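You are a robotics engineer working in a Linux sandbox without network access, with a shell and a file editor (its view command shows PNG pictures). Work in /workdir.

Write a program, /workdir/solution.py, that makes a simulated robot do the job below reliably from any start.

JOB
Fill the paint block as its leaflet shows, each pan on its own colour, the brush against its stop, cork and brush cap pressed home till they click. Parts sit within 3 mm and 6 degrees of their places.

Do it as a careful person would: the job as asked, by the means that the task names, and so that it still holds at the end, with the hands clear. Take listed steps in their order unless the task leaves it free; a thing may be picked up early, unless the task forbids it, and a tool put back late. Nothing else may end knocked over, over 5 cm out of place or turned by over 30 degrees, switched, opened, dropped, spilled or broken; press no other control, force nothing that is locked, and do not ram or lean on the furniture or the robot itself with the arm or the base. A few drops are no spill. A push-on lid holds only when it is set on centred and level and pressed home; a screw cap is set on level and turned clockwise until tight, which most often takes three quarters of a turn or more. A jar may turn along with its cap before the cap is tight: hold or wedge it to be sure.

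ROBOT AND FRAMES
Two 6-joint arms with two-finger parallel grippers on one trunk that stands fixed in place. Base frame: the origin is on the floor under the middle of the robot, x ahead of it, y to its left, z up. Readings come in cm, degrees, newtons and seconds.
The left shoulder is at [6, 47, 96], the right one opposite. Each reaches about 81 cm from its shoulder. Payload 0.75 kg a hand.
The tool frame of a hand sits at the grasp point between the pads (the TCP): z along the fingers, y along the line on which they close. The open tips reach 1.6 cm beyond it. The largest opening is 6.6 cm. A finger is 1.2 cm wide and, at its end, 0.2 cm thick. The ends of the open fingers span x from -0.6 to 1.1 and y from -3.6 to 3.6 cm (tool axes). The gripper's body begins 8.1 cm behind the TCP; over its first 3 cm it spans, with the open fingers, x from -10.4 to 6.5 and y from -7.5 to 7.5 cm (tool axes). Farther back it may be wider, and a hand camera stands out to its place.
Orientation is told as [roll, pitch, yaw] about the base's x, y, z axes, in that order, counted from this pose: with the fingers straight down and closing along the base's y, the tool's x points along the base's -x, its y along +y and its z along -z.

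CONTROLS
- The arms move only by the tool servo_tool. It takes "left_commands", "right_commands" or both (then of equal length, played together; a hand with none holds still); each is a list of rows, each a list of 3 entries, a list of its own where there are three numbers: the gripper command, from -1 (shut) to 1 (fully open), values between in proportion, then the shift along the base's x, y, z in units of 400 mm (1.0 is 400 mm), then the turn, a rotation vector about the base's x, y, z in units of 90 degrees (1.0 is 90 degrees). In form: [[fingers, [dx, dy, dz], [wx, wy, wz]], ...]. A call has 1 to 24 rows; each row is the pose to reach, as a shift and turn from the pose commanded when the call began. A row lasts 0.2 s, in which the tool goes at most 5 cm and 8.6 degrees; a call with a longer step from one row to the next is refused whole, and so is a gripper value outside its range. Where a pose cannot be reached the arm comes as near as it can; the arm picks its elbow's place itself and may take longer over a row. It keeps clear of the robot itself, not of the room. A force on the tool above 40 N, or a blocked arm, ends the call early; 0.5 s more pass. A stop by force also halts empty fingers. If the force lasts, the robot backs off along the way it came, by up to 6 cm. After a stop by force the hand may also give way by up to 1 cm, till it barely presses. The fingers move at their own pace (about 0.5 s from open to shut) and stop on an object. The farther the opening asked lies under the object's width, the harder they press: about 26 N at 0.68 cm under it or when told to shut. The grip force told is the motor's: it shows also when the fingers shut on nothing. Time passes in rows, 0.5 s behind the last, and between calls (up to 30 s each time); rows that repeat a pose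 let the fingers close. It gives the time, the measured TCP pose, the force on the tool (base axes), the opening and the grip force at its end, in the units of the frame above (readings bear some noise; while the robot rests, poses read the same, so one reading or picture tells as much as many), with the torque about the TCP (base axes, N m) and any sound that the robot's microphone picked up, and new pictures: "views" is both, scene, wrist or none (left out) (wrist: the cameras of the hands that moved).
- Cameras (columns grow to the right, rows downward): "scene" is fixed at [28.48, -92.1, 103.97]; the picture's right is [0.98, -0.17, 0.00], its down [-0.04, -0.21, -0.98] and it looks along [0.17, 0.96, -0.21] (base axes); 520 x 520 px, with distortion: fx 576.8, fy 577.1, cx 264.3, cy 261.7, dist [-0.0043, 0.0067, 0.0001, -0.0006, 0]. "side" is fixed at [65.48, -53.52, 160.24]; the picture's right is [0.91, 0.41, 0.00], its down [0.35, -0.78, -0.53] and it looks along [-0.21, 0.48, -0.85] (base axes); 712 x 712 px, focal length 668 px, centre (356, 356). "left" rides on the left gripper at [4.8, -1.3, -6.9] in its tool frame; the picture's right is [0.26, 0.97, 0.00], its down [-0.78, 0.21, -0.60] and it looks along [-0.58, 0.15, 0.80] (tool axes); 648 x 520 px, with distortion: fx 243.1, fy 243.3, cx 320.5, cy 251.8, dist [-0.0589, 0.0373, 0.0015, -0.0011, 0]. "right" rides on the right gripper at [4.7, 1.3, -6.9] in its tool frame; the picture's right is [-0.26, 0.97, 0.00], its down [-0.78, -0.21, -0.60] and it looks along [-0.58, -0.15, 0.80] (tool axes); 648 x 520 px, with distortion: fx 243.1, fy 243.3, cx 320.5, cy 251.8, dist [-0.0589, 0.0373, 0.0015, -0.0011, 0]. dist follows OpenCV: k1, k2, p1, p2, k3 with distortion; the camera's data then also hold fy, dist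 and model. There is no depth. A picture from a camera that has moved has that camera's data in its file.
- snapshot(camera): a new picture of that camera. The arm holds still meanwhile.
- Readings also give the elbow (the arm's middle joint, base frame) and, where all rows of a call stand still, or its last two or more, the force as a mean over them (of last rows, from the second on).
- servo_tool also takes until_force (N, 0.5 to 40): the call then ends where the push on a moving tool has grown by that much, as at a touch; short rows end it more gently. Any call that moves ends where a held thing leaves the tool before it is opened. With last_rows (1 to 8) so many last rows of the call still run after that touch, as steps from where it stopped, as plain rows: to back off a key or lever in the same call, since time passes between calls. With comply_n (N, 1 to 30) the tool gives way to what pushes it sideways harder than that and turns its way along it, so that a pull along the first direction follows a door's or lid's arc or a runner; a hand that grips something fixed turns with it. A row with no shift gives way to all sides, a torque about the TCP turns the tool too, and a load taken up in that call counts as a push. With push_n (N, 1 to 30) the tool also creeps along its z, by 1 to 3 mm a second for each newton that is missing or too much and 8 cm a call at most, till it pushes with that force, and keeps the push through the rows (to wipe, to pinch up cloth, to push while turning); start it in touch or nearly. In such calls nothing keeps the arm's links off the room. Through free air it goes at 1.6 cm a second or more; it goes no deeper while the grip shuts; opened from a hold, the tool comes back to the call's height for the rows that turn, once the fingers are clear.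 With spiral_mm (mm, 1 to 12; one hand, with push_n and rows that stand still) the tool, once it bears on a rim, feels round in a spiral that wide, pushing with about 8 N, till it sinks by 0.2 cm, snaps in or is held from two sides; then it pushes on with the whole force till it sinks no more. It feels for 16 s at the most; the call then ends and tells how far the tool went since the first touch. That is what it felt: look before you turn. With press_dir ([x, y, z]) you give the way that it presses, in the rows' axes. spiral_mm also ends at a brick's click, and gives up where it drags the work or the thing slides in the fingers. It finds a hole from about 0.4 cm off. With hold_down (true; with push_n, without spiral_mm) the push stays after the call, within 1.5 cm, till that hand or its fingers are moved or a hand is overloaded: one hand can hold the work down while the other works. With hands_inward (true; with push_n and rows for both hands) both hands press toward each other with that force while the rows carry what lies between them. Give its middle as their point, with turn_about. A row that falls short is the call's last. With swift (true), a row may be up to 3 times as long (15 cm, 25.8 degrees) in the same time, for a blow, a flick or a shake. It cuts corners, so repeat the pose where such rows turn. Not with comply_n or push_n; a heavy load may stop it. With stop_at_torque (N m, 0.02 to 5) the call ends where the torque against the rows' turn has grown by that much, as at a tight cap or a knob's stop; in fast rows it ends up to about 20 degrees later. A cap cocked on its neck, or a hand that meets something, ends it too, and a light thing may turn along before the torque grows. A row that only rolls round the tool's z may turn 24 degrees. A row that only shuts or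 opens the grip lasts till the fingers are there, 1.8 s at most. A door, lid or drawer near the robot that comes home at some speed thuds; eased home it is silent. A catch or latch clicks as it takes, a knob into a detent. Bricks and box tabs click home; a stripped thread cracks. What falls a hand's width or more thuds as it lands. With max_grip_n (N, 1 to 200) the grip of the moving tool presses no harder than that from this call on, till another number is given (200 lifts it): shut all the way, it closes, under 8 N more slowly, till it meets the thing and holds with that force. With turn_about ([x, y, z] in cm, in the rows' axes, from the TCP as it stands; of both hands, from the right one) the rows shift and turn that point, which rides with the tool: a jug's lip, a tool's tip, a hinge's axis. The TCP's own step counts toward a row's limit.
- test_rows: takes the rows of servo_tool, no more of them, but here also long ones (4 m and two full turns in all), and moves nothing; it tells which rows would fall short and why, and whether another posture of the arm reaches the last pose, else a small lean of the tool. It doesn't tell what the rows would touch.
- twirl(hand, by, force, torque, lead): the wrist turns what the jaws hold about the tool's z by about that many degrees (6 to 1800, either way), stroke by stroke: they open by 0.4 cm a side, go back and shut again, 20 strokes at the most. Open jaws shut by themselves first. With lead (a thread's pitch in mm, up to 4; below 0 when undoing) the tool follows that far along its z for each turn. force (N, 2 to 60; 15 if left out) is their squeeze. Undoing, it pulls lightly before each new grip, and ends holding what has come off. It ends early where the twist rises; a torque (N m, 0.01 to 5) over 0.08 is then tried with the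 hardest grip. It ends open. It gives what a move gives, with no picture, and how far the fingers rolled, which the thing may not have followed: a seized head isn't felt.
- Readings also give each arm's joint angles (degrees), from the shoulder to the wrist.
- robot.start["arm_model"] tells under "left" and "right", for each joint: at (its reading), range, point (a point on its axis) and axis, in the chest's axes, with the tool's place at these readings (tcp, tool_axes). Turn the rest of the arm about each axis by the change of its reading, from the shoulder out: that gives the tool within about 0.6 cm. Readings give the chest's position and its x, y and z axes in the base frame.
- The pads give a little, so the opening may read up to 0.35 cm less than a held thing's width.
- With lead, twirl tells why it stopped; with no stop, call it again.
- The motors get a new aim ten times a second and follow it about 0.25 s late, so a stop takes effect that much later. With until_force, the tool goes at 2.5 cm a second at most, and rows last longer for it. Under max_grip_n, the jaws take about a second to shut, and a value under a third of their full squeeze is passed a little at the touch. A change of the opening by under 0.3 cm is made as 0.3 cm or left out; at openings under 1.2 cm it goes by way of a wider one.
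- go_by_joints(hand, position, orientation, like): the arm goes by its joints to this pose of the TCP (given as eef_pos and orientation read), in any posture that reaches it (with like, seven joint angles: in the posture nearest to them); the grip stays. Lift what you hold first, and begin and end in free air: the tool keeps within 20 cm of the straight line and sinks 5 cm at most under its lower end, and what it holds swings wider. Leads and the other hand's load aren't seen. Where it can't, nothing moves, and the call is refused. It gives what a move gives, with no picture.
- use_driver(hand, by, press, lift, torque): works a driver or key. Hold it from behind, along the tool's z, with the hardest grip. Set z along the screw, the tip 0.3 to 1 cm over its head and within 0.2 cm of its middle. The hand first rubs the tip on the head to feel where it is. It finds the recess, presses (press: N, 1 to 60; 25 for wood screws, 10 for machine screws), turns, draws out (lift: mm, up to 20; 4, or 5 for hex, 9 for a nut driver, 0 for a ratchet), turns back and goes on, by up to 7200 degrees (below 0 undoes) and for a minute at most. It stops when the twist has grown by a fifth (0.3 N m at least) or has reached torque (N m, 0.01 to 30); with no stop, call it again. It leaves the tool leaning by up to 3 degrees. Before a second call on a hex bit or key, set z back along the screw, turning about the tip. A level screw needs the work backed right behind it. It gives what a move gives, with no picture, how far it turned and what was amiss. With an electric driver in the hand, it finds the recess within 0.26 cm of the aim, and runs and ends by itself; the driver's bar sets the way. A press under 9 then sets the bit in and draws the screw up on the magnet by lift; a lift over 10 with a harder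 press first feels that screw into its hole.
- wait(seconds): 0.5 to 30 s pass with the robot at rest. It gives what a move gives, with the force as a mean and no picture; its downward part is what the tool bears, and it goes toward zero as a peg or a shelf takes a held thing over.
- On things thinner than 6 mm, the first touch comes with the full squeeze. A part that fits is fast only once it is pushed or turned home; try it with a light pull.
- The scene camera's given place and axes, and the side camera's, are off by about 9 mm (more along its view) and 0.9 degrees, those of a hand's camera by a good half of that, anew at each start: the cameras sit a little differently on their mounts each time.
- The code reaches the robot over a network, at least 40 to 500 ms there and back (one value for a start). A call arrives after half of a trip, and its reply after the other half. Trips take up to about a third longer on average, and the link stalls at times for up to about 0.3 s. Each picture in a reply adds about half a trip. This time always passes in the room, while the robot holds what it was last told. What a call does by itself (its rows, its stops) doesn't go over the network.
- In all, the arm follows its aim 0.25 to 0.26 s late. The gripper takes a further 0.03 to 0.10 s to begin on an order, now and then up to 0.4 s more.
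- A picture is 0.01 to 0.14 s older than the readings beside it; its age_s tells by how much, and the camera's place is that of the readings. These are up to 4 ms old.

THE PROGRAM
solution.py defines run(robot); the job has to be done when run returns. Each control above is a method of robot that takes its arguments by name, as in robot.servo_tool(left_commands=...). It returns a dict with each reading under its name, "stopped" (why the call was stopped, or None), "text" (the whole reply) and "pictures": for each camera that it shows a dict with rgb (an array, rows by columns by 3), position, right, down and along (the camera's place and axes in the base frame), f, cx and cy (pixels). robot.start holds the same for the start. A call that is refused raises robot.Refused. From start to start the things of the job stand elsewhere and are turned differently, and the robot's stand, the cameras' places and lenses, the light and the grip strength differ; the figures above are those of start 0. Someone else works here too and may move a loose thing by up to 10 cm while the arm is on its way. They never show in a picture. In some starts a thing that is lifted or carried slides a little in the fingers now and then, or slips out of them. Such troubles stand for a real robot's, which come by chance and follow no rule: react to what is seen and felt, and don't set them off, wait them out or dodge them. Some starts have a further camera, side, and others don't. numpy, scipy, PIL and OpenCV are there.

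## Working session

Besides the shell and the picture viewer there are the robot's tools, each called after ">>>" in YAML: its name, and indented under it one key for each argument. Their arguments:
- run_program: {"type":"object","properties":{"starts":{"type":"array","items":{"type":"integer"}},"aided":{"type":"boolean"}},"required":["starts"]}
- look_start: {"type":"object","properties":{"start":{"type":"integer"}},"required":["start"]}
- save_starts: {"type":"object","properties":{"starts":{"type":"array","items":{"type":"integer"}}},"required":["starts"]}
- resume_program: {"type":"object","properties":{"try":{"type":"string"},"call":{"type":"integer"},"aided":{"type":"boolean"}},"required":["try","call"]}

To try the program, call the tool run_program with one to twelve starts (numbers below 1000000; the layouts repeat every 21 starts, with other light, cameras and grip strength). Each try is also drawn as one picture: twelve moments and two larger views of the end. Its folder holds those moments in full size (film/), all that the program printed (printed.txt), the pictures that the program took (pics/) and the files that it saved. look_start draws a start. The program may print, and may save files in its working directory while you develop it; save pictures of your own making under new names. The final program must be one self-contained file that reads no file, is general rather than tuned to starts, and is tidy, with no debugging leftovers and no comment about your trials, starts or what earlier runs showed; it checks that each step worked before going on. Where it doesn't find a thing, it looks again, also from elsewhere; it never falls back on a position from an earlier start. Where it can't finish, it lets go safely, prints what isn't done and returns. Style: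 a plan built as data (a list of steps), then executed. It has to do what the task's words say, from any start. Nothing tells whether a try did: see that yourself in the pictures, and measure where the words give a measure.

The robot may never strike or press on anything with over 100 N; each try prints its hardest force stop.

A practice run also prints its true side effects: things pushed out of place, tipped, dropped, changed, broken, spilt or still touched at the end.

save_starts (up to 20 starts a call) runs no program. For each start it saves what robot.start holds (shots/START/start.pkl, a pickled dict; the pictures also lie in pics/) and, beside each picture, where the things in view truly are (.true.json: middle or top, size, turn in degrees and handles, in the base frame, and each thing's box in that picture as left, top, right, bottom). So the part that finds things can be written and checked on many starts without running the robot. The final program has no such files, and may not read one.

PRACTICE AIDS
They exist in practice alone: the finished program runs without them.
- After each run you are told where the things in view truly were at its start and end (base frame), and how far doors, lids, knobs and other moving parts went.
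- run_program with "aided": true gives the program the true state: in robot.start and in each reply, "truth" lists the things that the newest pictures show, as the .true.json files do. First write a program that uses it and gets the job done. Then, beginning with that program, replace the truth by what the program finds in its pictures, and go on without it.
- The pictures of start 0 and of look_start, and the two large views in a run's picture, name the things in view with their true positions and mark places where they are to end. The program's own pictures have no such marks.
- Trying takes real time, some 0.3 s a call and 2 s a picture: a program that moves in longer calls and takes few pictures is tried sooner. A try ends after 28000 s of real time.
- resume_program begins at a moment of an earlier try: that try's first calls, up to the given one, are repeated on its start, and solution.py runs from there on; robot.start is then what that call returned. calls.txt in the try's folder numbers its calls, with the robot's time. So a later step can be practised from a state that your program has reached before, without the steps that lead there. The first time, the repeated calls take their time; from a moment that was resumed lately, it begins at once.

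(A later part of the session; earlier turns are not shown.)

```bash
cd /workdir && cat src/a_geometry.py src/b_kit.py src/c_vision.py src/d_arm.py
```

```text
import copy

import cv2
import numpy as np
from scipy.linalg import block_diag
from scipy.optimize import linear_sum_assignment
from scipy.spatial.transform import Rotation

inv = np.linalg.inv
norm = np.linalg.norm
AHEAD, LEFT, UP = np.eye(3)


# ---------------------------------------------------------------- geometry (cm, radians)

def unit(v):
    return np.asarray(v, float) / np.maximum(norm(v, axis=-1, keepdims=True), 1e-12)


def turn(vector):
    return cv2.Rodrigues(np.asarray(vector, float))[0]


def turn_vector(rotation):
    return Rotation.from_matrix(rotation[:3, :3]).as_rotvec()


def frame(rotation=np.eye(3), origin=(0, 0, 0)):
    pose = np.eye(4)
    pose[:3, :3] = rotation
    pose[:3, 3] = origin
    return pose


def flat(x, y, z, yaw=0.0):
    return frame(turn(UP * yaw), (x, y, z))


def shifted(poses, shift):
    return frame(origin=shift) @ poses


def carry(pose, points):
    return np.asarray(points, float) @ pose[:3, :3].T + pose[:3, 3]


def nudged(pose, step):
    """The pose after a shift and a turn about its origin, both in the parent's axes."""
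    return frame(turn(step[3:]) @ pose[:3, :3], pose[:3, 3] + step[:3])


def gap(pose, other):
    """The step that nudges `pose` onto `other`."""
    return np.r_[other[:3, 3] - pose[:3, 3], turn_vector(other[:3, :3] @ pose[:3, :3].T)]


def heading(vector):
    return np.arctan2(vector[1], vector[0])


def along(angle):
    return np.array([np.cos(angle), np.sin(angle), 0.0])


def wrap(angle):
    return (angle + np.pi) % (2 * np.pi) - np.pi


def angle_between(a, b):
    return np.arccos(np.clip(unit(a) @ unit(b), -1, 1))


def swing(a, b):
    """The smallest rotation that takes direction a to direction b."""
    return turn(unit(np.cross(a, b)) * angle_between(a, b))


def ring(count):
    angles = np.arange(count) * 2 * np.pi / count
    return np.c_[np.cos(angles), np.sin(angles), np.zeros(count)]


def box_corners(low, high):
    return np.array([[x, y, z] for x in (low[0], high[0]) for y in (low[1], high[1])
                     for z in (low[2], high[2])], float)


def upright(matrix):
    """The rotation nearest to a matrix."""
    u, _, v = np.linalg.svd(matrix)
    return u @ v


def tilt(pose):
    return angle_between(pose[:3, 2], UP)
# ---------------------------------------------------------------- the kit, as its leaflet shows it

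TABLE = 74.0
BLOCK_HALF = np.array([10.0, 8.2])
BLOCK_HEIGHT = 1.6
WELL_DEPTH = 0.7

# Colours as they look where the table's cloth looks like CLOTH.
CLOTH = np.array([160.0, 183.0, 200.0])
WOOD = np.array([250.0, 205.0, 140.0])
WHITE = np.array([280.0, 277.0, 270.0])
PAINT = {"red": (232, 83, 77), "orange": (280, 175, 105), "yellow": (280, 250, 105),
         "blue": (103, 135, 215), "purple": (146, 98, 185), "pink": (280, 197, 216),
         "black": (90, 87, 86), "brown": (159, 115, 88), "green": (114, 177, 103)}
COLOURS = dict(PAINT, cloth=CLOTH, dish=(240, 236, 226), pot=(65, 125, 116), cork=(238, 187, 112),
               brush=(146, 146, 90), ferrule=(225, 222, 220), bristles=(180, 110, 72), cap=(245, 210, 105))
DARKEST = {"cloth": 0.5, "dish": 0.6, "pot": 0.25, "brush": 0.6, "ferrule": 0.55, "bristles": 0.55, "cap": 0.4}
BRIGHTEST = {"cap": 1.7}
LENIENCE = {"ferrule": 0.5, "bristles": 0.7, "cap": 0.6}

# Round parts stand on a foot (radius, height); rods lie on their side (radius, length).
CAPPED = "capped brush"
SIZES = {**{name: (1.4, 1.6) for name in PAINT}, "dish": (2.4, 1.8), "pot": (2.0, 4.2), "cork": (2.0, 2.2),
         "brush": (0.65, 12.6), "cap": (0.65, 4.2), CAPPED: (0.65, 13.8)}
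PARTS = [name for name in SIZES if name != CAPPED]
BRUSHES, RODS = ("brush", CAPPED), ("brush", CAPPED, "cap")

# The height of a rod's axis over the table, and its doubt: the brush may lie on its rest or beside it.
LYING = {"brush": (1.15, 0.3), CAPPED: (0.65, 0.04), "cap": (0.65, 0.04)}

BRUSH_TIP, CAP_MOUTH = 6.3 * AHEAD, -2.1 * AHEAD

# Wells in the block's frame, whose origin is the middle of its top: x, y, radius.
WELLS = {name: (1.6 - 4.4 * (i % 3), 5.6 - 4.4 * (i // 3), 1.45) for i, name in enumerate(PAINT)}
WELLS.update(dish=(6.6, -1.6, 2.45), pot=(6.6, 5.0, 2.05))

# The brush's bed along the block's edge: its stop and its two pairs of pegs.
BED = -6.7
FITTINGS = [box_corners((-7.2, BED - 0.8, 0), (-6.6, BED + 0.8, 1.0))] + [
    box_corners((x - 0.3, BED - 1.1, 0), (x + 0.3, BED + 1.1, 0.62)) for x in (-4.8, 4.8)]

# Where each part belongs. The brush's x points to its tip, the cap's to its closed end.
HOMES = {name: flat(x, y, -WELL_DEPTH) for name, (x, y, _) in WELLS.items()}
HOMES.update({"cork": shifted(HOMES["pot"], UP * 3.24), "cap": flat(4.5, BED, 0.65),
              **{name: flat(-0.3, BED, 0.65) for name in BRUSHES}})
# ---------------------------------------------------------------- pictures and edge fitting

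class View:
    """A picture with its lens, its camera's pose and a mask of what is hidden in it."""

    def __init__(self, data):
        self.rgb = np.asarray(data["rgb"], np.float32)
        self.smooth = cv2.GaussianBlur(self.rgb, (0, 0), 0.7)
        self.focal = np.array([data["f"], data.get("fy", data["f"])])
        self.centre = np.array([data["cx"], data["cy"]])
        self.dist = np.array(data.get("dist", np.zeros(5)), float)
        self.pose = frame(upright(np.array([data["right"], data["down"], data["along"]]).T), data["position"])
        self.hidden = np.zeros(self.rgb.shape[:2], np.uint8)
        self.keenness = 0.8                             # how many pixels an edge may lie off its true place

    def tints(self):
        """The same view with light and shade taken out."""
        view = copy.copy(self)
        view.rgb, view.smooth = [1500 * (image + 5) / (image + 5).sum(-1, keepdims=True)
                                 for image in (self.rgb, self.smooth)]
        view.keenness = 1.3
        return view

    def project(self, points):
        """Pixels of points given in the camera's frame."""
        xy = np.clip(points[..., :2] / np.maximum(points[..., 2:], 0.3), -2.5, 2.5)
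        x, y = xy[..., 0], xy[..., 1]
        k1, k2, p1, p2, k3 = self.dist
        r2 = x * x + y * y
        radial = 1 + r2 * (k1 + r2 * (k2 + r2 * k3))
        bent = np.stack([x * radial + 2 * p1 * x * y + p2 * (r2 + 2 * x * x),
                         y * radial + 2 * p2 * x * y + p1 * (r2 + 2 * y * y)], -1)
        return bent * self.focal + self.centre

    def pixels(self, world_points):
        return self.project(carry(inv(self.pose), world_points))

    def clear(self, pixels, mask=None):
        """Which pixels lie inside the picture and are not hidden."""
        height, width = self.hidden.shape
        u, v = np.rint(pixels[..., 0]).astype(int), np.rint(pixels[..., 1]).astype(int)
        inside = (u > 2) & (u < width - 3) & (v > 2) & (v < height - 3)
        hidden = self.hidden if mask is None else self.hidden | mask
        return inside & (hidden[np.clip(v, 0, height - 1), np.clip(u, 0, width - 1)] == 0)

    def cover(self, hulls, margin=3):
        """A mask of the convex bodies whose corners are given in the camera's frame."""
        mask = np.zeros_like(self.hidden)
        for points in hulls:
            if (points[:, 2] > 0.5).any():
                outline = cv2.convexHull(np.rint(self.project(points)).astype(np.int32))
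                cv2.fillConvexPoly(mask, outline, 1)
        return cv2.dilate(mask, np.ones((2 * margin + 1,) * 2, np.uint8))

    def from_above(self, low, high, height, step):
        """The plane at `height` as a map (rows along x, columns along y), and where it was seen."""
        x, y = np.meshgrid(np.arange(low[0], high[0], step), np.arange(low[1], high[1], step), indexing="ij")
        pixels = self.pixels(np.stack([x, y, np.full(x.shape, height)], -1))
        return sample(self.smooth, pixels), self.clear(pixels)


def sample(image, pixels):
    grid = pixels.astype(np.float32).reshape(len(pixels), -1, 2)
    values = cv2.remap(image, grid, None, cv2.INTER_LINEAR, borderMode=cv2.BORDER_REPLICATE)
    return values.reshape(pixels.shape[:-1] + image.shape[2:])


# An edge table has one row for each point on a body's outline: the point, the outline's direction,
# a direction across it, and the way the colour changes going across (zeros where any change will do).

def edges(points, tangents, across, change):
    return np.hstack([np.broadcast_to(part, np.shape(points))
                      for part in (points, tangents, across, unit(change))])


def circle_edges(centre, radius, change, count=32, across=None):
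    out = ring(count)
    return edges(centre + radius * out, np.cross(UP, out), out if across is None else across, change)


def line_edges(start, end, across, change, count):
    share = (np.arange(count)[:, None] + 0.5) / count
    start, end = np.asarray(start, float), np.asarray(end, float)
    return edges(start + (end - start) * share, unit(end - start), across, change)


def drawn(view, pose, table):
    """Where an edge table falls in the picture: pixels and normals."""
    points = carry(pose, table[:, :3])
    pixels = view.project(points)
    tangents = unit(view.project(points + 0.01 * table[:, 3:6] @ pose[:3, :3].T) - pixels)
    across = view.project(points + 0.01 * table[:, 6:9] @ pose[:3, :3].T) - pixels
    normals = np.c_[-tangents[:, 1], tangents[:, 0]]
    return pixels, normals * np.where((normals * across).sum(1) < 0, -1, 1)[:, None]


def strength(slopes, change):
    """How well colour slopes (..., point, rgb) agree with the expected changes."""
    return np.where(change.any(1), (slopes * change).sum(-1), norm(slopes, axis=-1))


def find_edges(view, pixels, normals, change, reach):
    """The offset along each normal of the best edge within reach, and whether there is one."""
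    offsets = np.arange(-reach - 1, reach + 1.01, 0.5)
    profile = sample(view.smooth, pixels + normals * offsets[:, None, None])
    slope = strength(profile[2:] - profile[:-2], change)
    middle = offsets[2:-2, None]
    peaks = (slope[1:-1] >= slope[:-2]) & (slope[1:-1] > slope[2:]) & (slope[1:-1] > 6)
    merit = peaks * np.minimum(slope[1:-1], 40) * np.exp(-(middle / reach) ** 2)
    best, each = merit.argmax(0), np.arange(len(pixels))
    before, peak, after = slope[best, each], slope[best + 1, each], slope[best + 2, each]
    between = 0.25 * (before - after) / np.minimum(before - 2 * peak + after, -1e-6)
    return middle[best, 0] + np.clip(between, -0.5, 0.5), peaks[best, each]


def best_of(view, poses, table, mask=None, blur=1.5):
    """The pose (camera's frame) among `poses` at which the picture shows the edges best."""
    image = cv2.GaussianBlur(view.rgb, (0, 0), blur)
    normals = drawn(view, poses[len(poses) // 2], table)[1]
    pixels = view.project(table[:, :3] @ poses[:, :3, :3].transpose(0, 2, 1) + poses[:, None, :3, 3])
    slopes = sample(image, pixels + blur * normals) - sample(image, pixels - blur * normals)
    merit = np.clip(strength(slopes, table[:, 9:]), -15, 45) - 5
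    return poses[(merit * view.clear(pixels, mask)).sum(1).argmax()]


class Fit:
    """A body's pose in a camera's frame, fitted to the edges of a picture.

    `outline` gives the edge table for an eye at a point of the body's frame. `spread` has a column
    for each way in which the body may lie off `expected`, as long as its usual amount.
    """

    def __init__(self, view, outline, expected, spread, reaches, start=None, mask=None):
        self.pose = expected if start is None else start
        self.covariance = spread @ spread.T
        self.sought, self.shown = 0, 0.0                # the outline's points in view, as a number and a share
        self.share = self.loose_share = 0.0             # the share of those with an edge right on them, or near
        amounts = np.linalg.lstsq(spread, gap(expected, self.pose), rcond=None)[0]
        for reach in reaches:
            table = outline(inv(self.pose)[:3, 3])
            pixels, normals = drawn(view, self.pose, table)
            shown = view.clear(pixels, mask)
            if shown.sum() < 10:
                self.share = self.loose_share = 0.0
                return
            self.sought, self.shown = shown.sum(), shown.mean()
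            table, pixels, normals = table[shown], pixels[shown], normals[shown]
            offsets, found = find_edges(view, pixels, normals, table[:, 9:], reach)
            marks = pixels + normals * offsets[:, None]

            def misses(a):
                pose = nudged(expected, spread @ a)
                return ((view.project(carry(pose, table[:, :3])) - marks) * normals).sum(1)

            for _ in range(3):
                miss = misses(amounts)
                slopes = np.array([(misses(amounts + 0.01 * e) - miss) / 0.01 for e in np.eye(len(amounts))])
                noise = 0.2 * reach
                weights = found / (noise ** 2 + miss ** 2) / 2
                normal = (slopes * weights) @ slopes.T + np.eye(len(amounts))
                amounts = amounts - np.linalg.solve(normal, (slopes * weights) @ miss + amounts)
            self.pose = nudged(expected, spread @ amounts)
            self.share, self.loose_share = [np.mean(found & (abs(misses(amounts)) < k * view.keenness)) for k in (1, 2)]
            self.covariance = spread @ inv(normal) @ spread.T


def spread_of(axes, shifts, turns):
    """Freedom to shift along and turn about the columns of `axes` (cm and degrees)."""
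    spread = np.zeros((6, 6))
    spread[:3, :3] = axes * shifts
    spread[3:, 3:] = axes * np.radians(turns)
    return spread


def swept(pose, axes, reaches, steps):
    """The pose shifted over a grid along the columns of `axes`."""
    lines = [np.arange(-np.ceil(r / s), np.ceil(r / s) + 1) * s for r, s in zip(reaches, steps)]
    shifts = np.stack(np.meshgrid(*lines), -1).reshape(-1, len(lines)) @ axes.T
    poses = np.tile(pose, (len(shifts), 1, 1))
    poses[:, :3, 3] += shifts
    return poses


# ---------------------------------------------------------------- outlines

BRIGHTER = np.ones(3)
GREENER = np.array([0.0, 1.0, -0.15])
YELLOWER = np.array([0.0, 1.0, -0.35])
ANY = np.zeros(3)
BLEED = 0.0035                                          # the angle by which a bright ground eats into a dark rod's tint


def finger_corners(opening):
    """For each finger: a point up its back, the two corners of its tip, a point up its far edge."""
    corners = np.array([[1.26, 1.12, -0.84], [0.76, 0.06, 1.66], [-0.24, 0.01, 1.56], [-1.62, 0.38, -2.44]])
    return [(corners + (0, opening / 2, 0)) * (1, side, 1) for side in (-1, 1)]


def finger_outline(opening):
    table = []
    for side, (back, near, far, edge) in zip((-1, 1), finger_corners(opening)):
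        table += [line_edges(back, near + 0.08 * (back - near), (1, 0, 1), BRIGHTER, 20),
                  line_edges(near + 0.15 * (far - near), far + 0.15 * (near - far), (0, -side, 1), BRIGHTER, 10),
                  line_edges(far + 0.05 * (edge - far), edge, (-1, -side, 0), BRIGHTER, 20)]
< truncated lines 345-412 >
...(angles) * towards + np.sin(angles) * np.cross(AHEAD, towards)
    return edges(x * AHEAD + radius * out, np.cross(AHEAD, out), AHEAD, change)


def dome_edges(x, radius, eye, change, end):
    """The outline of a half ball at x that closes the end (1 or -1) of a rod."""
    sight, radius = unit(eye - x * AHEAD), radius - BLEED * norm(eye - x * AHEAD)
    side, angles = unit(np.cross(AHEAD, sight)), np.linspace(-1.2, 1.2, 10)[:, None]
    out = np.cos(angles) * end * np.cross(sight, side) + np.sin(angles) * side
    return edges(x * AHEAD + radius * out, np.cross(sight, out), out, change)


# Rods are fitted to tints. There the handle and the cap are greener, and the bristles less green, than all around.

def bristle_outline(eye, density=10):
    return flank_edges([(4.25, 0.42), (4.9, 0.43), (5.5, 0.34), (6.2, 0.12)], eye, GREENER, density)


def brush_outline(eye, capped):
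    """The brush, in a frame at its middle with x toward its tip."""
    table = [flank_edges([(-5.65, 0.62), (2.8, 0.67)], eye, -GREENER), dome_edges(-5.8, 0.62, eye, -GREENER, -1)]
    if capped:
        table += [flank_edges([(2.9, 0.64), (6.6, 0.64)], eye, -GREENER), hoop_edges(2.7, 0.65, eye, (1, 0, -1), 10)]
    else:
        table += [bristle_outline(eye, 3), hoop_edges(2.8, 0.5 if eye[0] > 2.8 else 0.65, eye, -GREENER, 8),
                  hoop_edges(4.2, 0.39 if eye[0] > 4.2 else 0.48, eye, (1, -0.5, -0.5), 8)]
    return np.vstack(table)


def cap_outline(eye):
    """The cap, in a frame at its middle with x toward its closed end."""
    table = [flank_edges([(-2.05, 0.65), (1.9, 0.65)], eye, -YELLOWER)] * 2
    for end, radius in ((-1, 0.62), (1, 0.55)):
        table.append(hoop_edges(2.1 * end, radius, eye, -end * YELLOWER, 10, -1 if end * eye[0] > 2.1 else 1))
    return np.vstack(table)


def part_outline(name, eye):
    if name in BRUSHES:
        return brush_outline(eye, name == CAPPED)
    return cap_outline(eye) if name == "cap" else round_outline(name, eye)
# ---------------------------------------------------------------- the arms

JOINTS = [0, 1, 3, 4, 5, 6]
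FINGERS_DOWN = np.diag([-1.0, 1.0, -1.0])

# How far each joint sags for each cm that the upper arm, the forearm and the hand stand out.
SAG = np.radians([[0, 0, 0], [0.88, 0.63, 0.16], [0, 0.43, 0.22], [0, 0, 0], [0, 0, 0.27], [0, 0, 0]]) / 30
PLAY = np.radians([0.1, 0.17, 0.35, 0.14, 0.17, 0.14])  # half of each joint's friction band, with no load
PLAY_PER_SAG = np.array([0, 0.54, 0, 0, 0, 0])
STIFFNESS = 100 * np.array([43, 265, 227, 10.4, 37.1, 10.4])    # of each joint, N cm per radian
SPAN = 60.6                                             # from the shoulder to the wrist, stretched out
WRIST, TIP = np.array([0.0, 0.0, -20.0]), np.array([0.25, 0.0, 1.6])    # in the tool's frame
OPEN = 6.6


class Trouble(Exception):
    """A step did not come out as meant."""


def tool_at(tip, bearing, pitch):
    """The tool with its fingertips at a point, leaning by `pitch` so that they point along `bearing`."""
    rotation = turn(UP * bearing) @ turn(-LEFT * pitch) @ FINGERS_DOWN
    return frame(rotation, tip - rotation @ TIP)


class Chain:
    """An arm's kinematics as its motors read them."""

    def __init__(self, start, side):
        model = start["arm_model"][side]
        chest = frame(np.array(start["chest axes"]).T, start["chest position"])
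        self.home = np.radians(model["at"])[JOINTS]
        self.range = np.radians(model["range"])[JOINTS]
        self.points = carry(chest, model["point"])[JOINTS]
        self.axes = unit(np.array(model["axis"])[JOINTS] @ chest[:3, :3].T)
        self.tool = chest @ frame(upright(np.array(model["tool_axes"]).T), model["tcp"])
        self.shoulder = self.points[1]

    def links(self, joints):
        links = [np.eye(4)]
        for axis, point, angle in zip(self.axes, self.points, joints - self.home):
            rotation = turn(axis * angle)
            links.append(links[-1] @ frame(rotation, point - rotation @ point))
        return np.array(links)

    def pose(self, joints):
        return self.links(joints)[-1] @ self.tool

    def motion(self, joints):
        """The tool's pose, and the step that it makes for each joint's turn."""
        links = self.links(joints)
        tool = links[-1] @ self.tool
        axes = np.einsum("nij,nj->ni", links[:-1, :3, :3], self.axes)
        points = np.einsum("nij,nj->ni", links[:-1, :3, :3], self.points) + links[:-1, :3, 3]
        return tool, np.hstack([np.cross(axes, tool[:3, 3] - points), axes]).T

    def lead(self, joints, ways=0):
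        """How far the aim lies from the joints when they have come to rest from turning these ways (1, -1 or 0)."""
        links = self.links(joints)
        bends = [carry(links[k], self.points[k]) for k in (1, 2, 4)] + [carry(links[-1], self.tool[:3, 3])]
        sag = SAG @ np.diff(bends, axis=0) @ np.cross(links[1][:3, :3] @ self.axes[1], UP)
        return ways * (PLAY + PLAY_PER_SAG * abs(sag)) - sag

    def solve(self, pose, joints):
        """The joint angles near `joints` that give this pose, or None."""
        for _ in range(40):
            tool, jacobian = self.motion(joints)
            step = np.linalg.lstsq(jacobian, gap(tool, pose), rcond=None)[0]
            joints = joints + step * min(1.0, 0.3 / max(abs(step).max(), 1e-9))
            if abs(step).max() < 1e-4:
                return joints
        return None

    def posture(self, pose):
        """The elbow-up joint angles for a pose, or None."""
        bearing = heading(carry(pose, WRIST) - self.shoulder)
        roll = wrap(bearing + np.pi / 2 - heading(pose[:3, 1]))
        mirror = np.sign(self.axes[0, 2])
        joints = self.solve(pose, np.array([mirror * bearing, 0.8, 1.0, 0.0, 1.1, mirror * roll]))
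        return None if joints is None else wrap(joints)

    def allows(self, joints, bend):
        """Whether the joints are within their ranges, with the wrist bent by at least so much."""
        margin = np.radians([5, 0.5, 5, 5, 5, 5])
        return (joints is not None and joints[4] > bend
                and ((self.range[:, 0] + margin < joints) & (joints < self.range[:, 1] - margin)).all())


class Arm:
    """One arm. Its poses are true ones: readings corrected by what its camera has shown."""

    def __init__(self, robot, side):
        self.robot, self.side = robot, side
        self.chain = Chain(robot.start, side)
        self.errors = np.zeros(18)                      # of the joints, at the tool, at the shoulder
        self.joints = self.chain.home
        self.aim = self.joints + 0.75 * self.chain.lead(self.joints)
        self.drift = np.zeros(6)                        # of the aim, beyond what weight and friction explain
        self.width = OPEN
        self.reply = robot.start
        self.mount = self.drawn_mount = inv(self.chain.tool) @ View(robot.start["pictures"][side]).pose
        self.cloth = CLOTH                              # as its camera last showed it
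        self.part, self.held = None, None               # what it holds, and that part's pose in the tool's frame
        self.hold = None                                # the tool's pose in that part's frame when it was taken
        self.parked = self.clicked = False

    def reading(self, name):
        return self.reply[f"{self.side}_{name}"]

    def footing(self, errors):
        shoulder = frame(origin=self.chain.shoulder)
        return nudged(shoulder, errors[12:]) @ inv(shoulder)

    def pose_at(self, joints, errors=None):
        errors = self.errors if errors is None else errors
        return self.footing(errors) @ self.chain.pose(joints + errors[:6]) @ nudged(np.eye(4), errors[6:12])

    @property
    def pose(self):
        return self.pose_at(self.joints)

    def bearing(self, point):
        return heading(point - self.chain.shoulder)

    def spare(self, poses):
        """How much farther the wrist could go with ease; under the shoulder's height, its joint ends sooner."""
        wrist = inv(nudged(np.eye(4), self.errors[6:12])) @ np.r_[WRIST, 1]
        line = (poses @ wrist)[..., :3] - self.chain.shoulder - self.errors[12:15]
        return SPAN * np.cos(np.maximum(0.23, 0.2 - np.arcsin(unit(line)[..., 2]))) - norm(line, axis=-1)

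    def lean_for(self, points):
        """About how many degrees the tool has to lean outward to reach the table at these points."""
        leans, shoulder = np.arange(0, 61, 5), self.chain.shoulder
        tools = np.array([tool_at((shoulder[0] + 66, shoulder[1], TABLE + 1.5), 0, lean) for lean in np.radians(leans)])
        return np.interp(norm(points[..., :2] - shoulder[:2], axis=-1), 66 + self.spare(tools), leans, right=90)

    def within_reach(self, pose):
        """The pose, drawn toward the shoulder as far as need be."""
        return shifted(pose, along(self.bearing(carry(pose, WRIST))) * min(0.0, self.spare(pose) + 0.5))

    def joints_for(self, pose, near=None):
        """Readings at which the tool truly has this pose, or None."""
        if self.spare(pose) < -1.3:
            return None
        bare = inv(self.footing(self.errors)) @ pose @ inv(nudged(np.eye(4), self.errors[6:12]))
        joints = self.chain.posture(bare) if near is None else self.chain.solve(bare, near + self.errors[:6])
        return joints - self.errors[:6] if self.chain.allows(joints, 0.25 if near is None else 0.12) else None

    def through(self, poses, joints=None):
        """Joint angles that lead through the poses, one after the other."""
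        path = [self.joints if joints is None else joints]
        for pose in poses:
            path.append(self.joints_for(pose, path[-1]))
            if path[-1] is None:
                raise Trouble(f"the {self.side} arm can't reach there")
        return path[1:]

    def line(self, goal, step, joints=None):
        """Joint angles along a straight line to the goal."""
        start = self.pose if joints is None else self.pose_at(joints)
        whole = gap(start, goal)
        count = int(np.ceil(max(norm(whole[:3]) / step, norm(whole[3:]) / (0.04 * step), 1)))
        return self.through([nudged(start, whole * k / count) for k in range(1, count + 1)], joints)

    def aims_for(self, path):
        """Aims that lead each joint by its friction, so that the arm itself keeps to the path."""
        aims, joints, lead = [self.aim], self.joints, self.aim - self.joints
        for goal in path:
            moves = abs(goal - joints) > np.radians(0.05)
            lead = np.where(moves, self.chain.lead(goal, np.sign(goal - joints)) + self.drift, lead)
            joints = np.where(moves, goal, joints)
            last, step = aims[-1], joints + lead - aims[-1]
            way = gap(self.chain.pose(last), self.chain.pose(last + step))
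            count = int(np.ceil(max(norm(way[:3]) / 4.6, norm(way[3:]) / 0.135, 1e-3)))
            aims += [last + step * k / count for k in range(1, count + 1)]
        return aims[1:]

    def commands(self, aims):
        origin = self.chain.pose(self.aim)
        steps = [gap(origin, self.chain.pose(aim)) for aim in aims]
        return {f"{self.side}_commands": [[float(self.width / OPEN * 2 - 1), (step[:3] / 40).tolist(),
                                           (step[3:] / (np.pi / 2)).tolist()] for step in steps]}

    def follow(self, path, rest=1, look=False, free=True):
        """Runs along joint angles, through `free` air or not, and takes a picture at the end if asked to."""
        before, aims = ([self.joints] + path)[max(len(path) - 3, 0)], self.aims_for(path)
        aims += aims[-1:] * rest
        self.parked = False
        while aims:
            batch, aims = aims[:24], aims[24:]
            reply = self.robot.servo_tool(**self.commands(batch), views="wrist" if look and not aims else "none")
            self.note(reply, batch[-1])
            if reply["stopped"]:
                raise Trouble(f"the {self.side} arm stopped: {reply['stopped']}")
        if free:
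            meant = path[-1] - before
            surplus = self.aim - self.joints - self.chain.lead(self.joints, np.sign(meant))
            self.drift += np.clip(abs(meant) / np.radians(4), 0.0, 0.12) * (surplus - self.drift)

    def note(self, reply, aim):
        self.reply = reply
        self.clicked |= any(sound in reply["text"] for sound in ("snap", "click"))
        rotation = Rotation.from_euler("xyz", self.reading("orientation"), degrees=True).as_matrix()
        rough = np.radians(self.reading("joint angles"))[JOINTS]
        fine = self.chain.solve(frame(rotation @ FINGERS_DOWN, self.reading("eef_pos")), rough)
        self.joints = rough if fine is None else fine
        if reply["stopped"] or "out of reach" in reply["text"]:
            force = np.array(self.reading("contact_force")) * (not reply["stopped"])
            aim = self.aim_to_press(-force, self.joints) - 0.25 * self.chain.lead(self.joints)
        self.aim = aim

    def move(self, goal, step, **options):
        self.follow(self.line(goal, step), **options)

    def reach(self, goal, step, tolerance, tries):
        """Moves to a pose, and tries again while the fingertips end too far off."""
        for _ in range(tries):
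            self.move(goal, step)
            if norm(carry(self.pose, TIP) - carry(goal, TIP)) < tolerance:
                return

    def descend(self, goal, pause):
        """Comes down on a pose, with a pause at a height over it to set the aim right."""
        self.reach(shifted(goal, UP * pause), 0.6, 0.4, 2)
        self.reach(goal, 0.35, 0.35, 2)

    def lift(self, height, **options):
        pose = self.pose
        first = self.line(self.within_reach(shifted(pose, UP * min(height, 1.0))), 0.5)
        self.follow(first + self.line(self.within_reach(shifted(pose, UP * height)), 1.5, first[-1]), **options)

    def grip(self, width, **options):
        """Sets the fingers and tells the opening that they come to."""
        self.width = min(width, OPEN)
        self.follow([self.joints], rest=3, free=False, **options)
        return self.reading("grip_width")

    def aim_to_press(self, force, joints):
        """The aim that lies past these joint angles by as much as a force at the fingertips bends the arm."""
        tool, jacobian = self.chain.motion(joints)
        bend = np.r_[force, np.cross(tool[:3, :3] @ TIP, force)] @ jacobian / STIFFNESS
        return joints + self.chain.lead(joints) + self.drift + bend


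def press(forces, anchors=()):
    """Lets each arm press with about its force (N, base axes), from its anchor (joint angles) or from where it is."""
    goals = {arm: arm.aim_to_press(force, dict(anchors).get(arm, arm.joints)) for arm, force in forces.items()}
    commands = {}
    for arm, goal in goals.items():
        commands.update(arm.commands([arm.aim + (goal - arm.aim) * min(1, k / 6) for k in range(1, 9)]))
    reply = next(iter(forces)).robot.servo_tool(**commands, views="none")
    for arm, goal in goals.items():
        arm.note(reply, goal)
```

```bash
cd /workdir && sed -n 198,275p src/c_vision.py; cat src/e_sight.py src/f_finding.py
```

```text
def finger_outline(opening):
    table = []
    for side, (back, near, far, edge) in zip((-1, 1), finger_corners(opening)):
        table += [line_edges(back, near + 0.08 * (back - near), (1, 0, 1), BRIGHTER, 20),
                  line_edges(near + 0.15 * (far - near), far + 0.15 * (near - far), (0, -side, 1), BRIGHTER, 10),
                  line_edges(far + 0.05 * (edge - far), edge, (-1, -side, 0), BRIGHTER, 20)]
    return np.vstack(table)


def block_outline(eye, filled=()):
    """The block's top, with its empty wells and the low parts that sit in the others."""
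    corners = np.array([[-1, -1, 0], [1, -1, 0], [1, 1, 0], [-1, 1, 0]]) * np.r_[BLOCK_HALF, 0]
    table = [line_edges(a, b, np.cross(b - a, UP), (-1, -0.3, 0.2), 40)
             for a, b in zip(corners, np.roll(corners, -1, 0))]
    for name, (x, y, radius) in WELLS.items():
        centre, foot = np.array([x, y, 0]), HOMES[name][:3, 3]
        if name in filled:
            if name != "pot":
                table.append(round_outline(name, eye - foot)[:40 if name in PAINT else 48:2] + np.r_[foot, [0] * 9])
            continue
        rim = circle_edges(centre, radius - 0.015, BRIGHTER, int(20 * radius))
        table.append(rim[((eye - rim[:, :3]) * rim[:, 6:9]).sum(1) < 0])
        if name in PAINT:
            spot = circle_edges(centre - 0.68 * UP, 0.97, 0.9 * WOOD - PAINT[name], 16)
            exits = spot[:, :3] + (eye - spot[:, :3]) * 0.68 / (eye[2] + 0.68)
            table.append(spot[norm(exits - centre, axis=1) < radius - 0.2])
    return np.vstack(table)


def facing(table, eye, least):
    """The rows of a ring of edges where the wall faces the eye (or, for `least` below 0, away from it)."""
    lean = (unit(table[:, :3] * (1, 1, 0)) * unit(eye - table[:, :3])).sum(1)
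    return table[lean > least] if least > 0 else table[lean < -least]


def round_outline(name, eye, sunk=False):
    """The edges of a round part, in a frame at the middle of its foot."""
    if name in PAINT:
        paint = WHITE - PAINT[name]
        table = [circle_edges(1.6 * UP, 1.265, paint, 40),
                 facing(circle_edges(1.6 * UP, 1.405, (-0.5, -0.5, -0.6), 32), eye, -0.05),
                 facing(circle_edges(1.42 * UP, 1.4, paint, 32, UP), eye, 0.25)]
        if not sunk:
            table.append(facing(circle_edges(0.75 * UP, 1.4, -paint, 48, UP), eye, 0.25))
    elif name == "dish":
        table = [circle_edges(1.8 * UP, 2.09, BRIGHTER, 48), circle_edges(1.8 * UP, 2.4, -BRIGHTER, 48)]
    elif name == "pot":
        table = [circle_edges(4.2 * UP, 1.7, BRIGHTER, 64),
                 facing(circle_edges(4.2 * UP, 2.0, ANY, 24), eye, -0.05)]
    else:
        table = [facing(circle_edges(2.2 * UP, 1.99, ANY, 64), eye, -0.02),
                 facing(circle_edges(2.2 * UP, 1.99, -BRIGHTER, 32), eye, 0.2),
                 facing(circle_edges(1.1 * UP, 1.99, ANY, 48, UP), eye, 0.2)]
    return np.vstack(table)


def flank_edges(profile, eye, change, density=3):
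    """The two sides of a body turned about x from a profile of (x, radius) points."""
    towards, table = unit(eye * (0, 1, 1)), []
    profile = [(x, radius - BLEED * norm(eye - x * AHEAD)) for x, radius in profile]
    for (x0, r0), (x1, r1) in zip(profile[:-1], profile[1:]):
        slope = (r1 - r0) / (x1 - x0)
        cosine = (r0 + slope * (eye[0] - x0)) / norm(eye[1:])
        for side in (-1, 1) if abs(cosine) < 1 else ():
            out = cosine * towards + side * np.sqrt(1 - cosine ** 2) * np.cross(AHEAD, towards)
            table.append(line_edges(x0 * AHEAD + r0 * out, x1 * AHEAD + r1 * out, out - slope * AHEAD,
                                    change, int(np.ceil(density * np.hypot(x1 - x0, r1 - r0)))))
    return np.vstack(table + [np.zeros((0, 12))])


def hoop_edges(x, radius, eye, change, count, side=1):
    """The half of a hoop about x that is turned to the eye (side 1) or away from it (side -1)."""
    towards, angles = side * unit(eye * (0, 1, 1)), np.linspace(-1, 1, count)[:, None]
    out = np.cos(angles) * towards + np.sin(angles) * np.cross(AHEAD, towards)
    return edges(x * AHEAD + radius * out, np.cross(AHEAD, out), AHEAD, change)


# ---------------------------------------------------------------- seeing with the hands' cameras

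# How far an arm's errors usually go; the waist makes up for part of the forearm's roll.
ERROR_SPREAD = np.diag(np.r_[np.radians([0.45, 0.4, 0.4, 3.5, 1.6, 1.8]), [0.12] * 3, np.radians([0.3, 0.3, 0.5]),
                             [0.4, 0.4, 0.2], np.radians([0.4, 0.4, 0.1])])
ERROR_SPREAD[0, 3] = -0.3 * ERROR_SPREAD[3, 3]
UNLIKELY = 150                                          # a squared miss, in usual amounts


def find_mount(arm, view):
    """Fits the place of the hand's camera to the fingers' outline."""
    expected, table = inv(arm.drawn_mount), finger_outline(arm.reading("grip_width"))
    start = best_of(view, swept(expected, np.eye(3), [1.5, 1.5, 2.2], [0.12, 0.12, 0.25]), table)
    fit = Fit(view, lambda eye: table, expected, spread_of(np.eye(3), [0.5, 0.5, 0.7], [0.3] * 3),
              [5, 3, 2, 2], start)
    return inv(fit.pose), fit.share


def settle(view):
    """Sets a hand's picture at its true pose, as far as that is known by now."""
    view.tool = view.arm.pose_at(view.joints)
    view.pose = view.tool @ view.arm.mount


def hand_view(arm):
    """The picture that came with the arm's last reply, set at its true pose, with the fingers masked."""
    view = View(arm.reply["pictures"][arm.side])
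    joints = arm.chain.solve(view.pose @ inv(arm.drawn_mount), arm.joints)
    view.arm, view.joints = arm, arm.joints if joints is None else joints
    settle(view)
    for corners in finger_corners(arm.reading("grip_width")):
        back, near, far, edge = view.project(carry(inv(arm.mount), corners))
        polygon = np.array([near + unit(back - near) * 900, near, far, far + unit(edge - far) * 900])
        cv2.fillPoly(view.hidden, [np.rint(polygon).astype(np.int32)], 1)
    view.hidden = cv2.dilate(view.hidden, np.ones((7, 7), np.uint8))
    return view


class Survey:
    """A Kalman filter over both arms' errors and the block's place (x, y, yaw)."""

    def __init__(self, arms, place):
        self.arms, self.place = arms, np.array(place, float)
        self.covariance = block_diag(*[ERROR_SPREAD @ ERROR_SPREAD.T] * len(arms), np.diag([3, 3, 0.2]) ** 2)

    @property
    def block(self):
        return block_at(self.place)

    def loosen(self, cm):
        """The block may have been shifted by about this much."""
        self.covariance[-3:, -3:] += np.diag([cm, cm, cm / 8]) ** 2

    def update(self, view, fit, shift=0.0):
        """Takes in a fit of the block, unless it is too far from what was expected; tells which."""
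        self.loosen(shift)
        arm = view.arm
        first = 18 * self.arms.index(arm)
        used = np.r_[first:first + 18, -3:0]
        prior = np.concatenate([a.errors for a in self.arms] + [self.place])
        noise = fit.covariance + np.diag([0.01] * 3 + [0.001] * 3) ** 2

        def miss(state):
            camera = arm.pose_at(view.joints, state[first:first + 18]) @ arm.mount
            return gap(fit.pose, inv(camera) @ block_at(state[-3:]))

        state = prior
        for _ in range(3):
            now, slopes = miss(state), np.zeros((6, len(state)))
            slopes[:, used] = np.array([(miss(state + 1e-4 * e) - now) / 1e-4 for e in np.eye(len(state))[used]]).T
            surprise = -now - slopes @ (prior - state)
            weight = inv(slopes @ self.covariance @ slopes.T + noise)
            gain = self.covariance @ slopes.T @ weight
            state = prior + gain @ surprise
        self.chi = surprise @ weight @ surprise
        if surprise @ weight @ surprise > UNLIKELY:
            return False
        self.covariance = self.covariance - gain @ slopes @ self.covariance
        for each, errors in zip(self.arms, state[:-3].reshape(-1, 18)):
            each.errors = errors
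        self.place = state[-3:]
        settle(view)
        return True


def block_at(place):
    return flat(place[0], place[1], TABLE + BLOCK_HEIGHT, place[2])
# ---------------------------------------------------------------- finding things on the table

BENCH_LOW, BENCH_HIGH = np.array([34.0, -62.0]), np.array([84.0, 48.0])


def hue(colours):
    return np.log((colours[..., :2] + 1) / (colours[..., 2:] + 1))


def spot_block(view):
    """The middle and the yaw (to a half turn) of the best block-sized patch of bare wood in a picture."""
    step = 0.5
    picture, seen = view.from_above(BENCH_LOW, BENCH_HIGH, TABLE + BLOCK_HEIGHT, step)
    warmth = (hue(picture) - hue(view.arm.cloth))[..., 0]
    wooden = (np.clip((warmth - 0.44) / 0.12, -1, 1) * seen).astype(np.float32)
    cells = np.stack(np.meshgrid(*[np.arange(-32, 33) * step] * 2, indexing="ij"), -1)
    best = []
    for yaw in np.radians(np.arange(0, 180, 6)):
        beyond = (abs(cells @ turn(UP * yaw)[:2, :2]) - BLOCK_HALF).max(-1)
        merit = cv2.filter2D(wooden, -1, 1.0 * (beyond < 0) - 0.7 * ((beyond > 0) & (beyond < 2.5)),
                             borderType=cv2.BORDER_CONSTANT)
        cell = np.unravel_index(merit.argmax(), merit.shape)
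        best.append((merit[cell], *(BENCH_LOW + step * np.array(cell)), yaw))
    return np.array(max(best)[1:])


def fit_block(view, block, filled=(), mask=None, slack=1.0):
    """The block's outline fitted to a picture, looked for within `slack` cm of where it is thought to be."""
    def outline(eye):
        return block_outline(eye, filled)

    expected = inv(view.pose) @ block
    table, rough = outline(inv(expected)[:3, 3]), slack > 1.5
    poses = np.vstack([swept(expected @ flat(0, 0, 0, yaw), expected[:3, :2], [slack] * 2, [slack / 7] * 2)
                       for yaw in np.radians([-8, -4, 0, 4, 8] if rough else [0])])
    start = best_of(view, poses, table, mask, 2.5 if rough else 1.5)
    return Fit(view, outline, start, spread_of(np.eye(3), [2] * 3, [5] * 3),
               [12, 10, 8, 6, 4, 3, 2, 2] if rough else [5, 4, 3, 2, 2], mask=mask)


def search_block(views, filled=()):
    """The picture and the fit that show the block best, or None."""
    found = []
    for view in views:
        place = spot_block(view)
        for quarter in range(4):
            fit = fit_block(view, block_at(place + (0, 0, quarter * np.pi / 2)), filled, slack=2.0)
            if fit.loose_share > 0.85 and fit.sought > 180 and tilt(view.pose @ fit.pose) < 0.25:
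                found.append((fit.sought * fit.share ** 4, view, fit))
    return max(found, key=lambda entry: entry[0])[1:] if found else None


def place_of(pose):
    return np.array([pose[0, 3], pose[1, 3], heading(pose[:3, 0])])


def table_colours(view):
    picture, seen = view.from_above(BENCH_LOW, BENCH_HIGH - (20, 0), TABLE, 0.5)
    return picture[seen & (picture[..., 2] > 70)]


def commonest_colour(views):
    """The cloth's colour in one camera's pictures of the table, which tells that camera's cast."""
    colours = np.vstack([table_colours(view) for view in views])[::20]
    return colours[(norm(hue(colours)[:, None] - hue(colours), axis=-1) < 0.04).sum(1).argmax()]


def cloth_colour(view, usual):
    """The cloth's colour in a picture, which tells its exposure; `usual` if too little of it shows."""
    colours = table_colours(view)
    like = norm(hue(colours) - hue(usual), axis=1) < 0.06
    return np.median(colours[like], axis=0) if like.sum() > 100 else usual


def colour_gap(seen, name, cloth):
    """How far colours lie from one of the kit's, in usual amounts, allowing for light and shade."""
    shades = np.geomspace(DARKEST.get(name, 0.8), BRIGHTEST.get(name, 1.15), 10)[:, None]
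    expected = np.log(np.minimum(shades * COLOURS[name] * cloth / CLOTH, 255) + 20).astype(np.float32)
    seen = np.log(np.asarray(seen, np.float32) + 20)
    squares = (seen ** 2).sum(-1)[..., None] - 2 * seen @ expected.T + (expected ** 2).sum(1)
    return np.sqrt(np.maximum(squares.min(-1), 0)) / 0.12


def read_colours(view):
    """Gives a picture its cloth's colour and a mask of the bare cloth."""
    view.cloth = view.arm.cloth = cloth_colour(view, view.arm.cloth)
    view.bare = (colour_gap(view.smooth, "cloth", view.cloth) < 0.75).astype(np.uint8)


def spot_part(view, name, height, count=3):
    """Poses on the table at which a patch has the part's colour and shape, the best first."""
    step, (radius, length) = 0.25, SIZES[name]
    low = np.maximum(BENCH_LOW, view.pose[:2, 3] - 30)
    high = np.minimum(BENCH_HIGH, view.pose[:2, 3] + 34)
    picture, seen = view.from_above(low, high, height + (0 if name in RODS else length), step)
    like = (np.exp(-colour_gap(picture, next(iter(patches(name))), view.cloth) ** 2 / 2) * seen).astype(np.float32)
    cells = np.stack(np.meshgrid(*[np.arange(-26, 27) * step] * 2, indexing="ij"), -1)
    yaws = np.radians(np.arange(0, 180, 10)) if name in RODS else [0.0]
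    merits = []
    for yaw in yaws:
        if name in RODS:
            beyond = (abs(cells @ turn(UP * yaw)[:2, :2]) - (min(length / 2, 4.5), radius)).max(-1)
        else:
            beyond = norm(cells, axis=-1) - radius + 0.15
        inside, around = beyond < 0, (beyond > 0.5) & (beyond < 1.3)
        merits.append(cv2.filter2D(like, -1, inside / inside.sum() - around / around.sum(),
                                   borderType=cv2.BORDER_CONSTANT))
    merits, poses = np.array(merits), []
    for _ in range(count):
        k, i, j = np.unravel_index(merits.argmax(), merits.shape)
        if merits[k, i, j] > 0.15:
            pose = flat(low[0] + step * i, low[1] + step * j, height, yaws[k])
            poses += [pose @ flat(0, 0, 0, end) @ flat(1.8, 0, 0) for end in (0, np.pi)] if name in BRUSHES else [pose]
        merits[:, max(i - 12, 0):i + 13, max(j - 12, 0):j + 13] = 0
    return poses


def fit_part(view, name, pose, shifts, turns, sweep, axes=None, outline=None):
    """A part fitted near `pose`. It may shift and turn along and about `axes` (its own if left out)."""
    outline = outline or (lambda eye: part_outline(name, eye))
    view = view.tints() if name in RODS else view
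    expected = inv(view.pose) @ pose
    axes = expected[:3, :3] if axes is None else view.pose[:3, :3].T @ axes
    yaws = np.radians([-6, -3, 0, 3, 6]) if name in RODS and turns[2] > 3 else [0]
    steps = np.maximum(np.array(sweep) / 9, 0.1)
    poses = np.vstack([swept(expected @ flat(0, 0, 0, yaw), axes, sweep, steps) for yaw in yaws])
    start = best_of(view, poses, outline(inv(expected)[:3, 3]))
    fit = Fit(view, outline, expected, spread_of(axes, shifts, turns), [4, 3, 2, 2], start)
    fit.world = view.pose @ fit.pose
    return fit


def strip(start, end):
    """Points along a rod."""
    return np.array([[x, y, 0] for x in np.linspace(start, end, 8) for y in (-0.15, 0, 0.15)])


def patches(name):
    """Points of a part that show one colour, by the colour's name."""
    radius, height = SIZES[name]
    if name == "brush":
        return {"brush": strip(-5.3, 2.3), "ferrule": strip(3.2, 3.8), "bristles": strip(4.6, 5.3)}
    if name == CAPPED:
        return {"brush": strip(-5.3, 2.3), "cap": strip(3.2, 6.4)}
    if name == "cap":
        return {"cap": strip(-1.5, 1.5)}
    radii = [radius - 0.15] * 2 if name == "dish" else [0.35 * radius, 0.65 * radius]
    return {name: np.vstack([ring(12) * r for r in radii]) + height * UP}


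def colour_at(view, points):
    pixels = view.pixels(points)
    shown = view.clear(pixels)
    return np.median(sample(view.rgb, pixels)[shown], axis=0) if shown.mean() > 0.3 else None


def colour_merit(view, name, pose):
    """How well the picture shows the part's colours at this pose, from 0 to 1."""
    gaps = []
    for patch, points in patches(name).items():
        colour = colour_at(view, carry(pose, points))
        gaps.append(2.0 if colour is None else colour_gap(colour, patch, view.cloth) * LENIENCE.get(patch, 1.0))
    return float(np.exp(-np.sum(np.square(gaps)) / 5))


def body_points(name, margin=0.0):
    """Points that span a part, in its own frame."""
    radius, length = SIZES[name]
    if name in RODS:
        hoop = (radius + margin) * ring(8)[:, [2, 0, 1]]
        return np.vstack([hoop + x * AHEAD for x in np.linspace(-length / 2 - margin, length / 2 + margin, int(length))])
    return np.vstack([(radius + margin) * ring(12) + z * UP for z in (0, length + margin)])


def bare_around(view, name, pose):
    """The share of bare cloth in a band round a part's image."""
    inner, outer = [view.cover([carry(inv(view.pose) @ pose, body_points(name, margin))], 0) for margin in (0.3, 0.9)]
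    band = (outer > inner) & (view.hidden == 0)
    return view.bare[band].mean() if band.any() else 0.0


def fit_lying(view, name, pose, sweep):
    """A part fitted as it stands or lies, with a merit from 0 to 1."""
    height, doubt = LYING.get(name, (0.0, 0.15))
    pose = flat(*pose[:2, 3], TABLE + height, heading(pose[:3, 0]))
    fit = fit_part(view, name, pose, [1, 1, doubt], [0.01, 1, 6] if name in RODS else [1, 1, 0.01], [sweep, sweep, 0])
    fit.merit = fit.share * min(1.0, fit.shown / 0.85) * colour_merit(view, name, fit.world)
    if fit.merit > 0.1:
        too_little, enough = {"brush": (-0.06, 0.24), "cap": (0.3, 0.9)}.get(name, (-0.17, 0.68))
        fit.merit *= np.interp(bare_around(view, name, fit.world), (too_little, enough), (0, 1))
    return fit


def fit_seated(view, name, pose):
    """A part fitted as it sits on the block, perhaps aslant, with a merit from 0 to 1."""
    if name in RODS:
        fits = [fit_part(view, name, pose, [0.6, 0.4, 0.3], [0.01, 3, 4], [1.2 * k, 0.8 * k, 0]) for k in (0.25, 1)]
    else:
        fits = [fit_part(view, name, pose, [0.3] * 3, [10, 10, 0.01], [0.8 * k] * 3,
                         outline=lambda eye: round_outline(name, eye, sunk=True)) for k in (0.25, 1)]
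    fit = max(fits, key=lambda fit: fit.share)
    fit.merit = fit.share * colour_merit(view, name, fit.world)
    return fit


def is_home(miss):
    return norm(miss[:2, 3]) < 0.3 and abs(miss[2, 3]) < 0.25 and tilt(miss) < np.radians(4)


def shows_mouth(view, pose):
    """Whether the end of the cap at its -x, which faces the camera, is dark inside."""
    face = colour_at(view, carry(pose, 0.25 * ring(8)[:, [2, 0, 1]] + CAP_MOUTH))
    side = colour_at(view, carry(pose, strip(-1.5, 1.5)))
    if face is None or side is None:
        raise Trouble("the cap's end is hidden")
    return face.sum() < 0.17 * side.sum()


def shows(view, name, pose):
    """Whether a picture should show a part at this pose, whole and near enough."""
    points = carry(pose, np.vstack(list(patches(name).values())))
    return view.clear(view.pixels(points)).all() and norm(pose[:3, 3] - view.pose[:3, 3]) < 40


def find_parts(views, names, vacant):
    """Poses of the named parts that these pictures show, at places which `vacant` allows."""
    sites, poses, merits = [], {}, {}
    for name in names:
        height, sweep = TABLE + LYING.get(name, [0.0])[0], {"pot": 2.0, "dish": 1.2, "brush": 1.2}.get(name, 0.7)
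        fits = [fit_lying(view, name, pose, sweep) for view in views
                for pose in spot_part(view, name, height) if vacant(name, pose[:3, 3])]
        for fit in sorted(fits, key=lambda fit: -fit.merit)[:10]:
            site = next((k for k, point in enumerate(sites) if norm(point - fit.world[:2, 3]) < 2), len(sites))
            if fit.merit < 0.25 or (name, site) in poses or not vacant(name, fit.world[:3, 3]):
                continue
            sites[site:site + 1] = [fit.world[:2, 3]]
            others = [fit_lying(view, name, fit.world, 1.0).merit for view in views if shows(view, name, fit.world)]
            best = sorted(others + [fit.merit], reverse=True)[:4]
            poses[name, site], merits[name, site] = fit.world, np.sum(best) / (len(best) + 0.5)
    table = np.array([[merits.get((name, site), 0.0) for site in range(len(sites) + 1)] for name in names])
    return {names[i]: poses[names[i], site] for i, site in zip(*linear_sum_assignment(-table)) if table[i, site] > 0.25}
```

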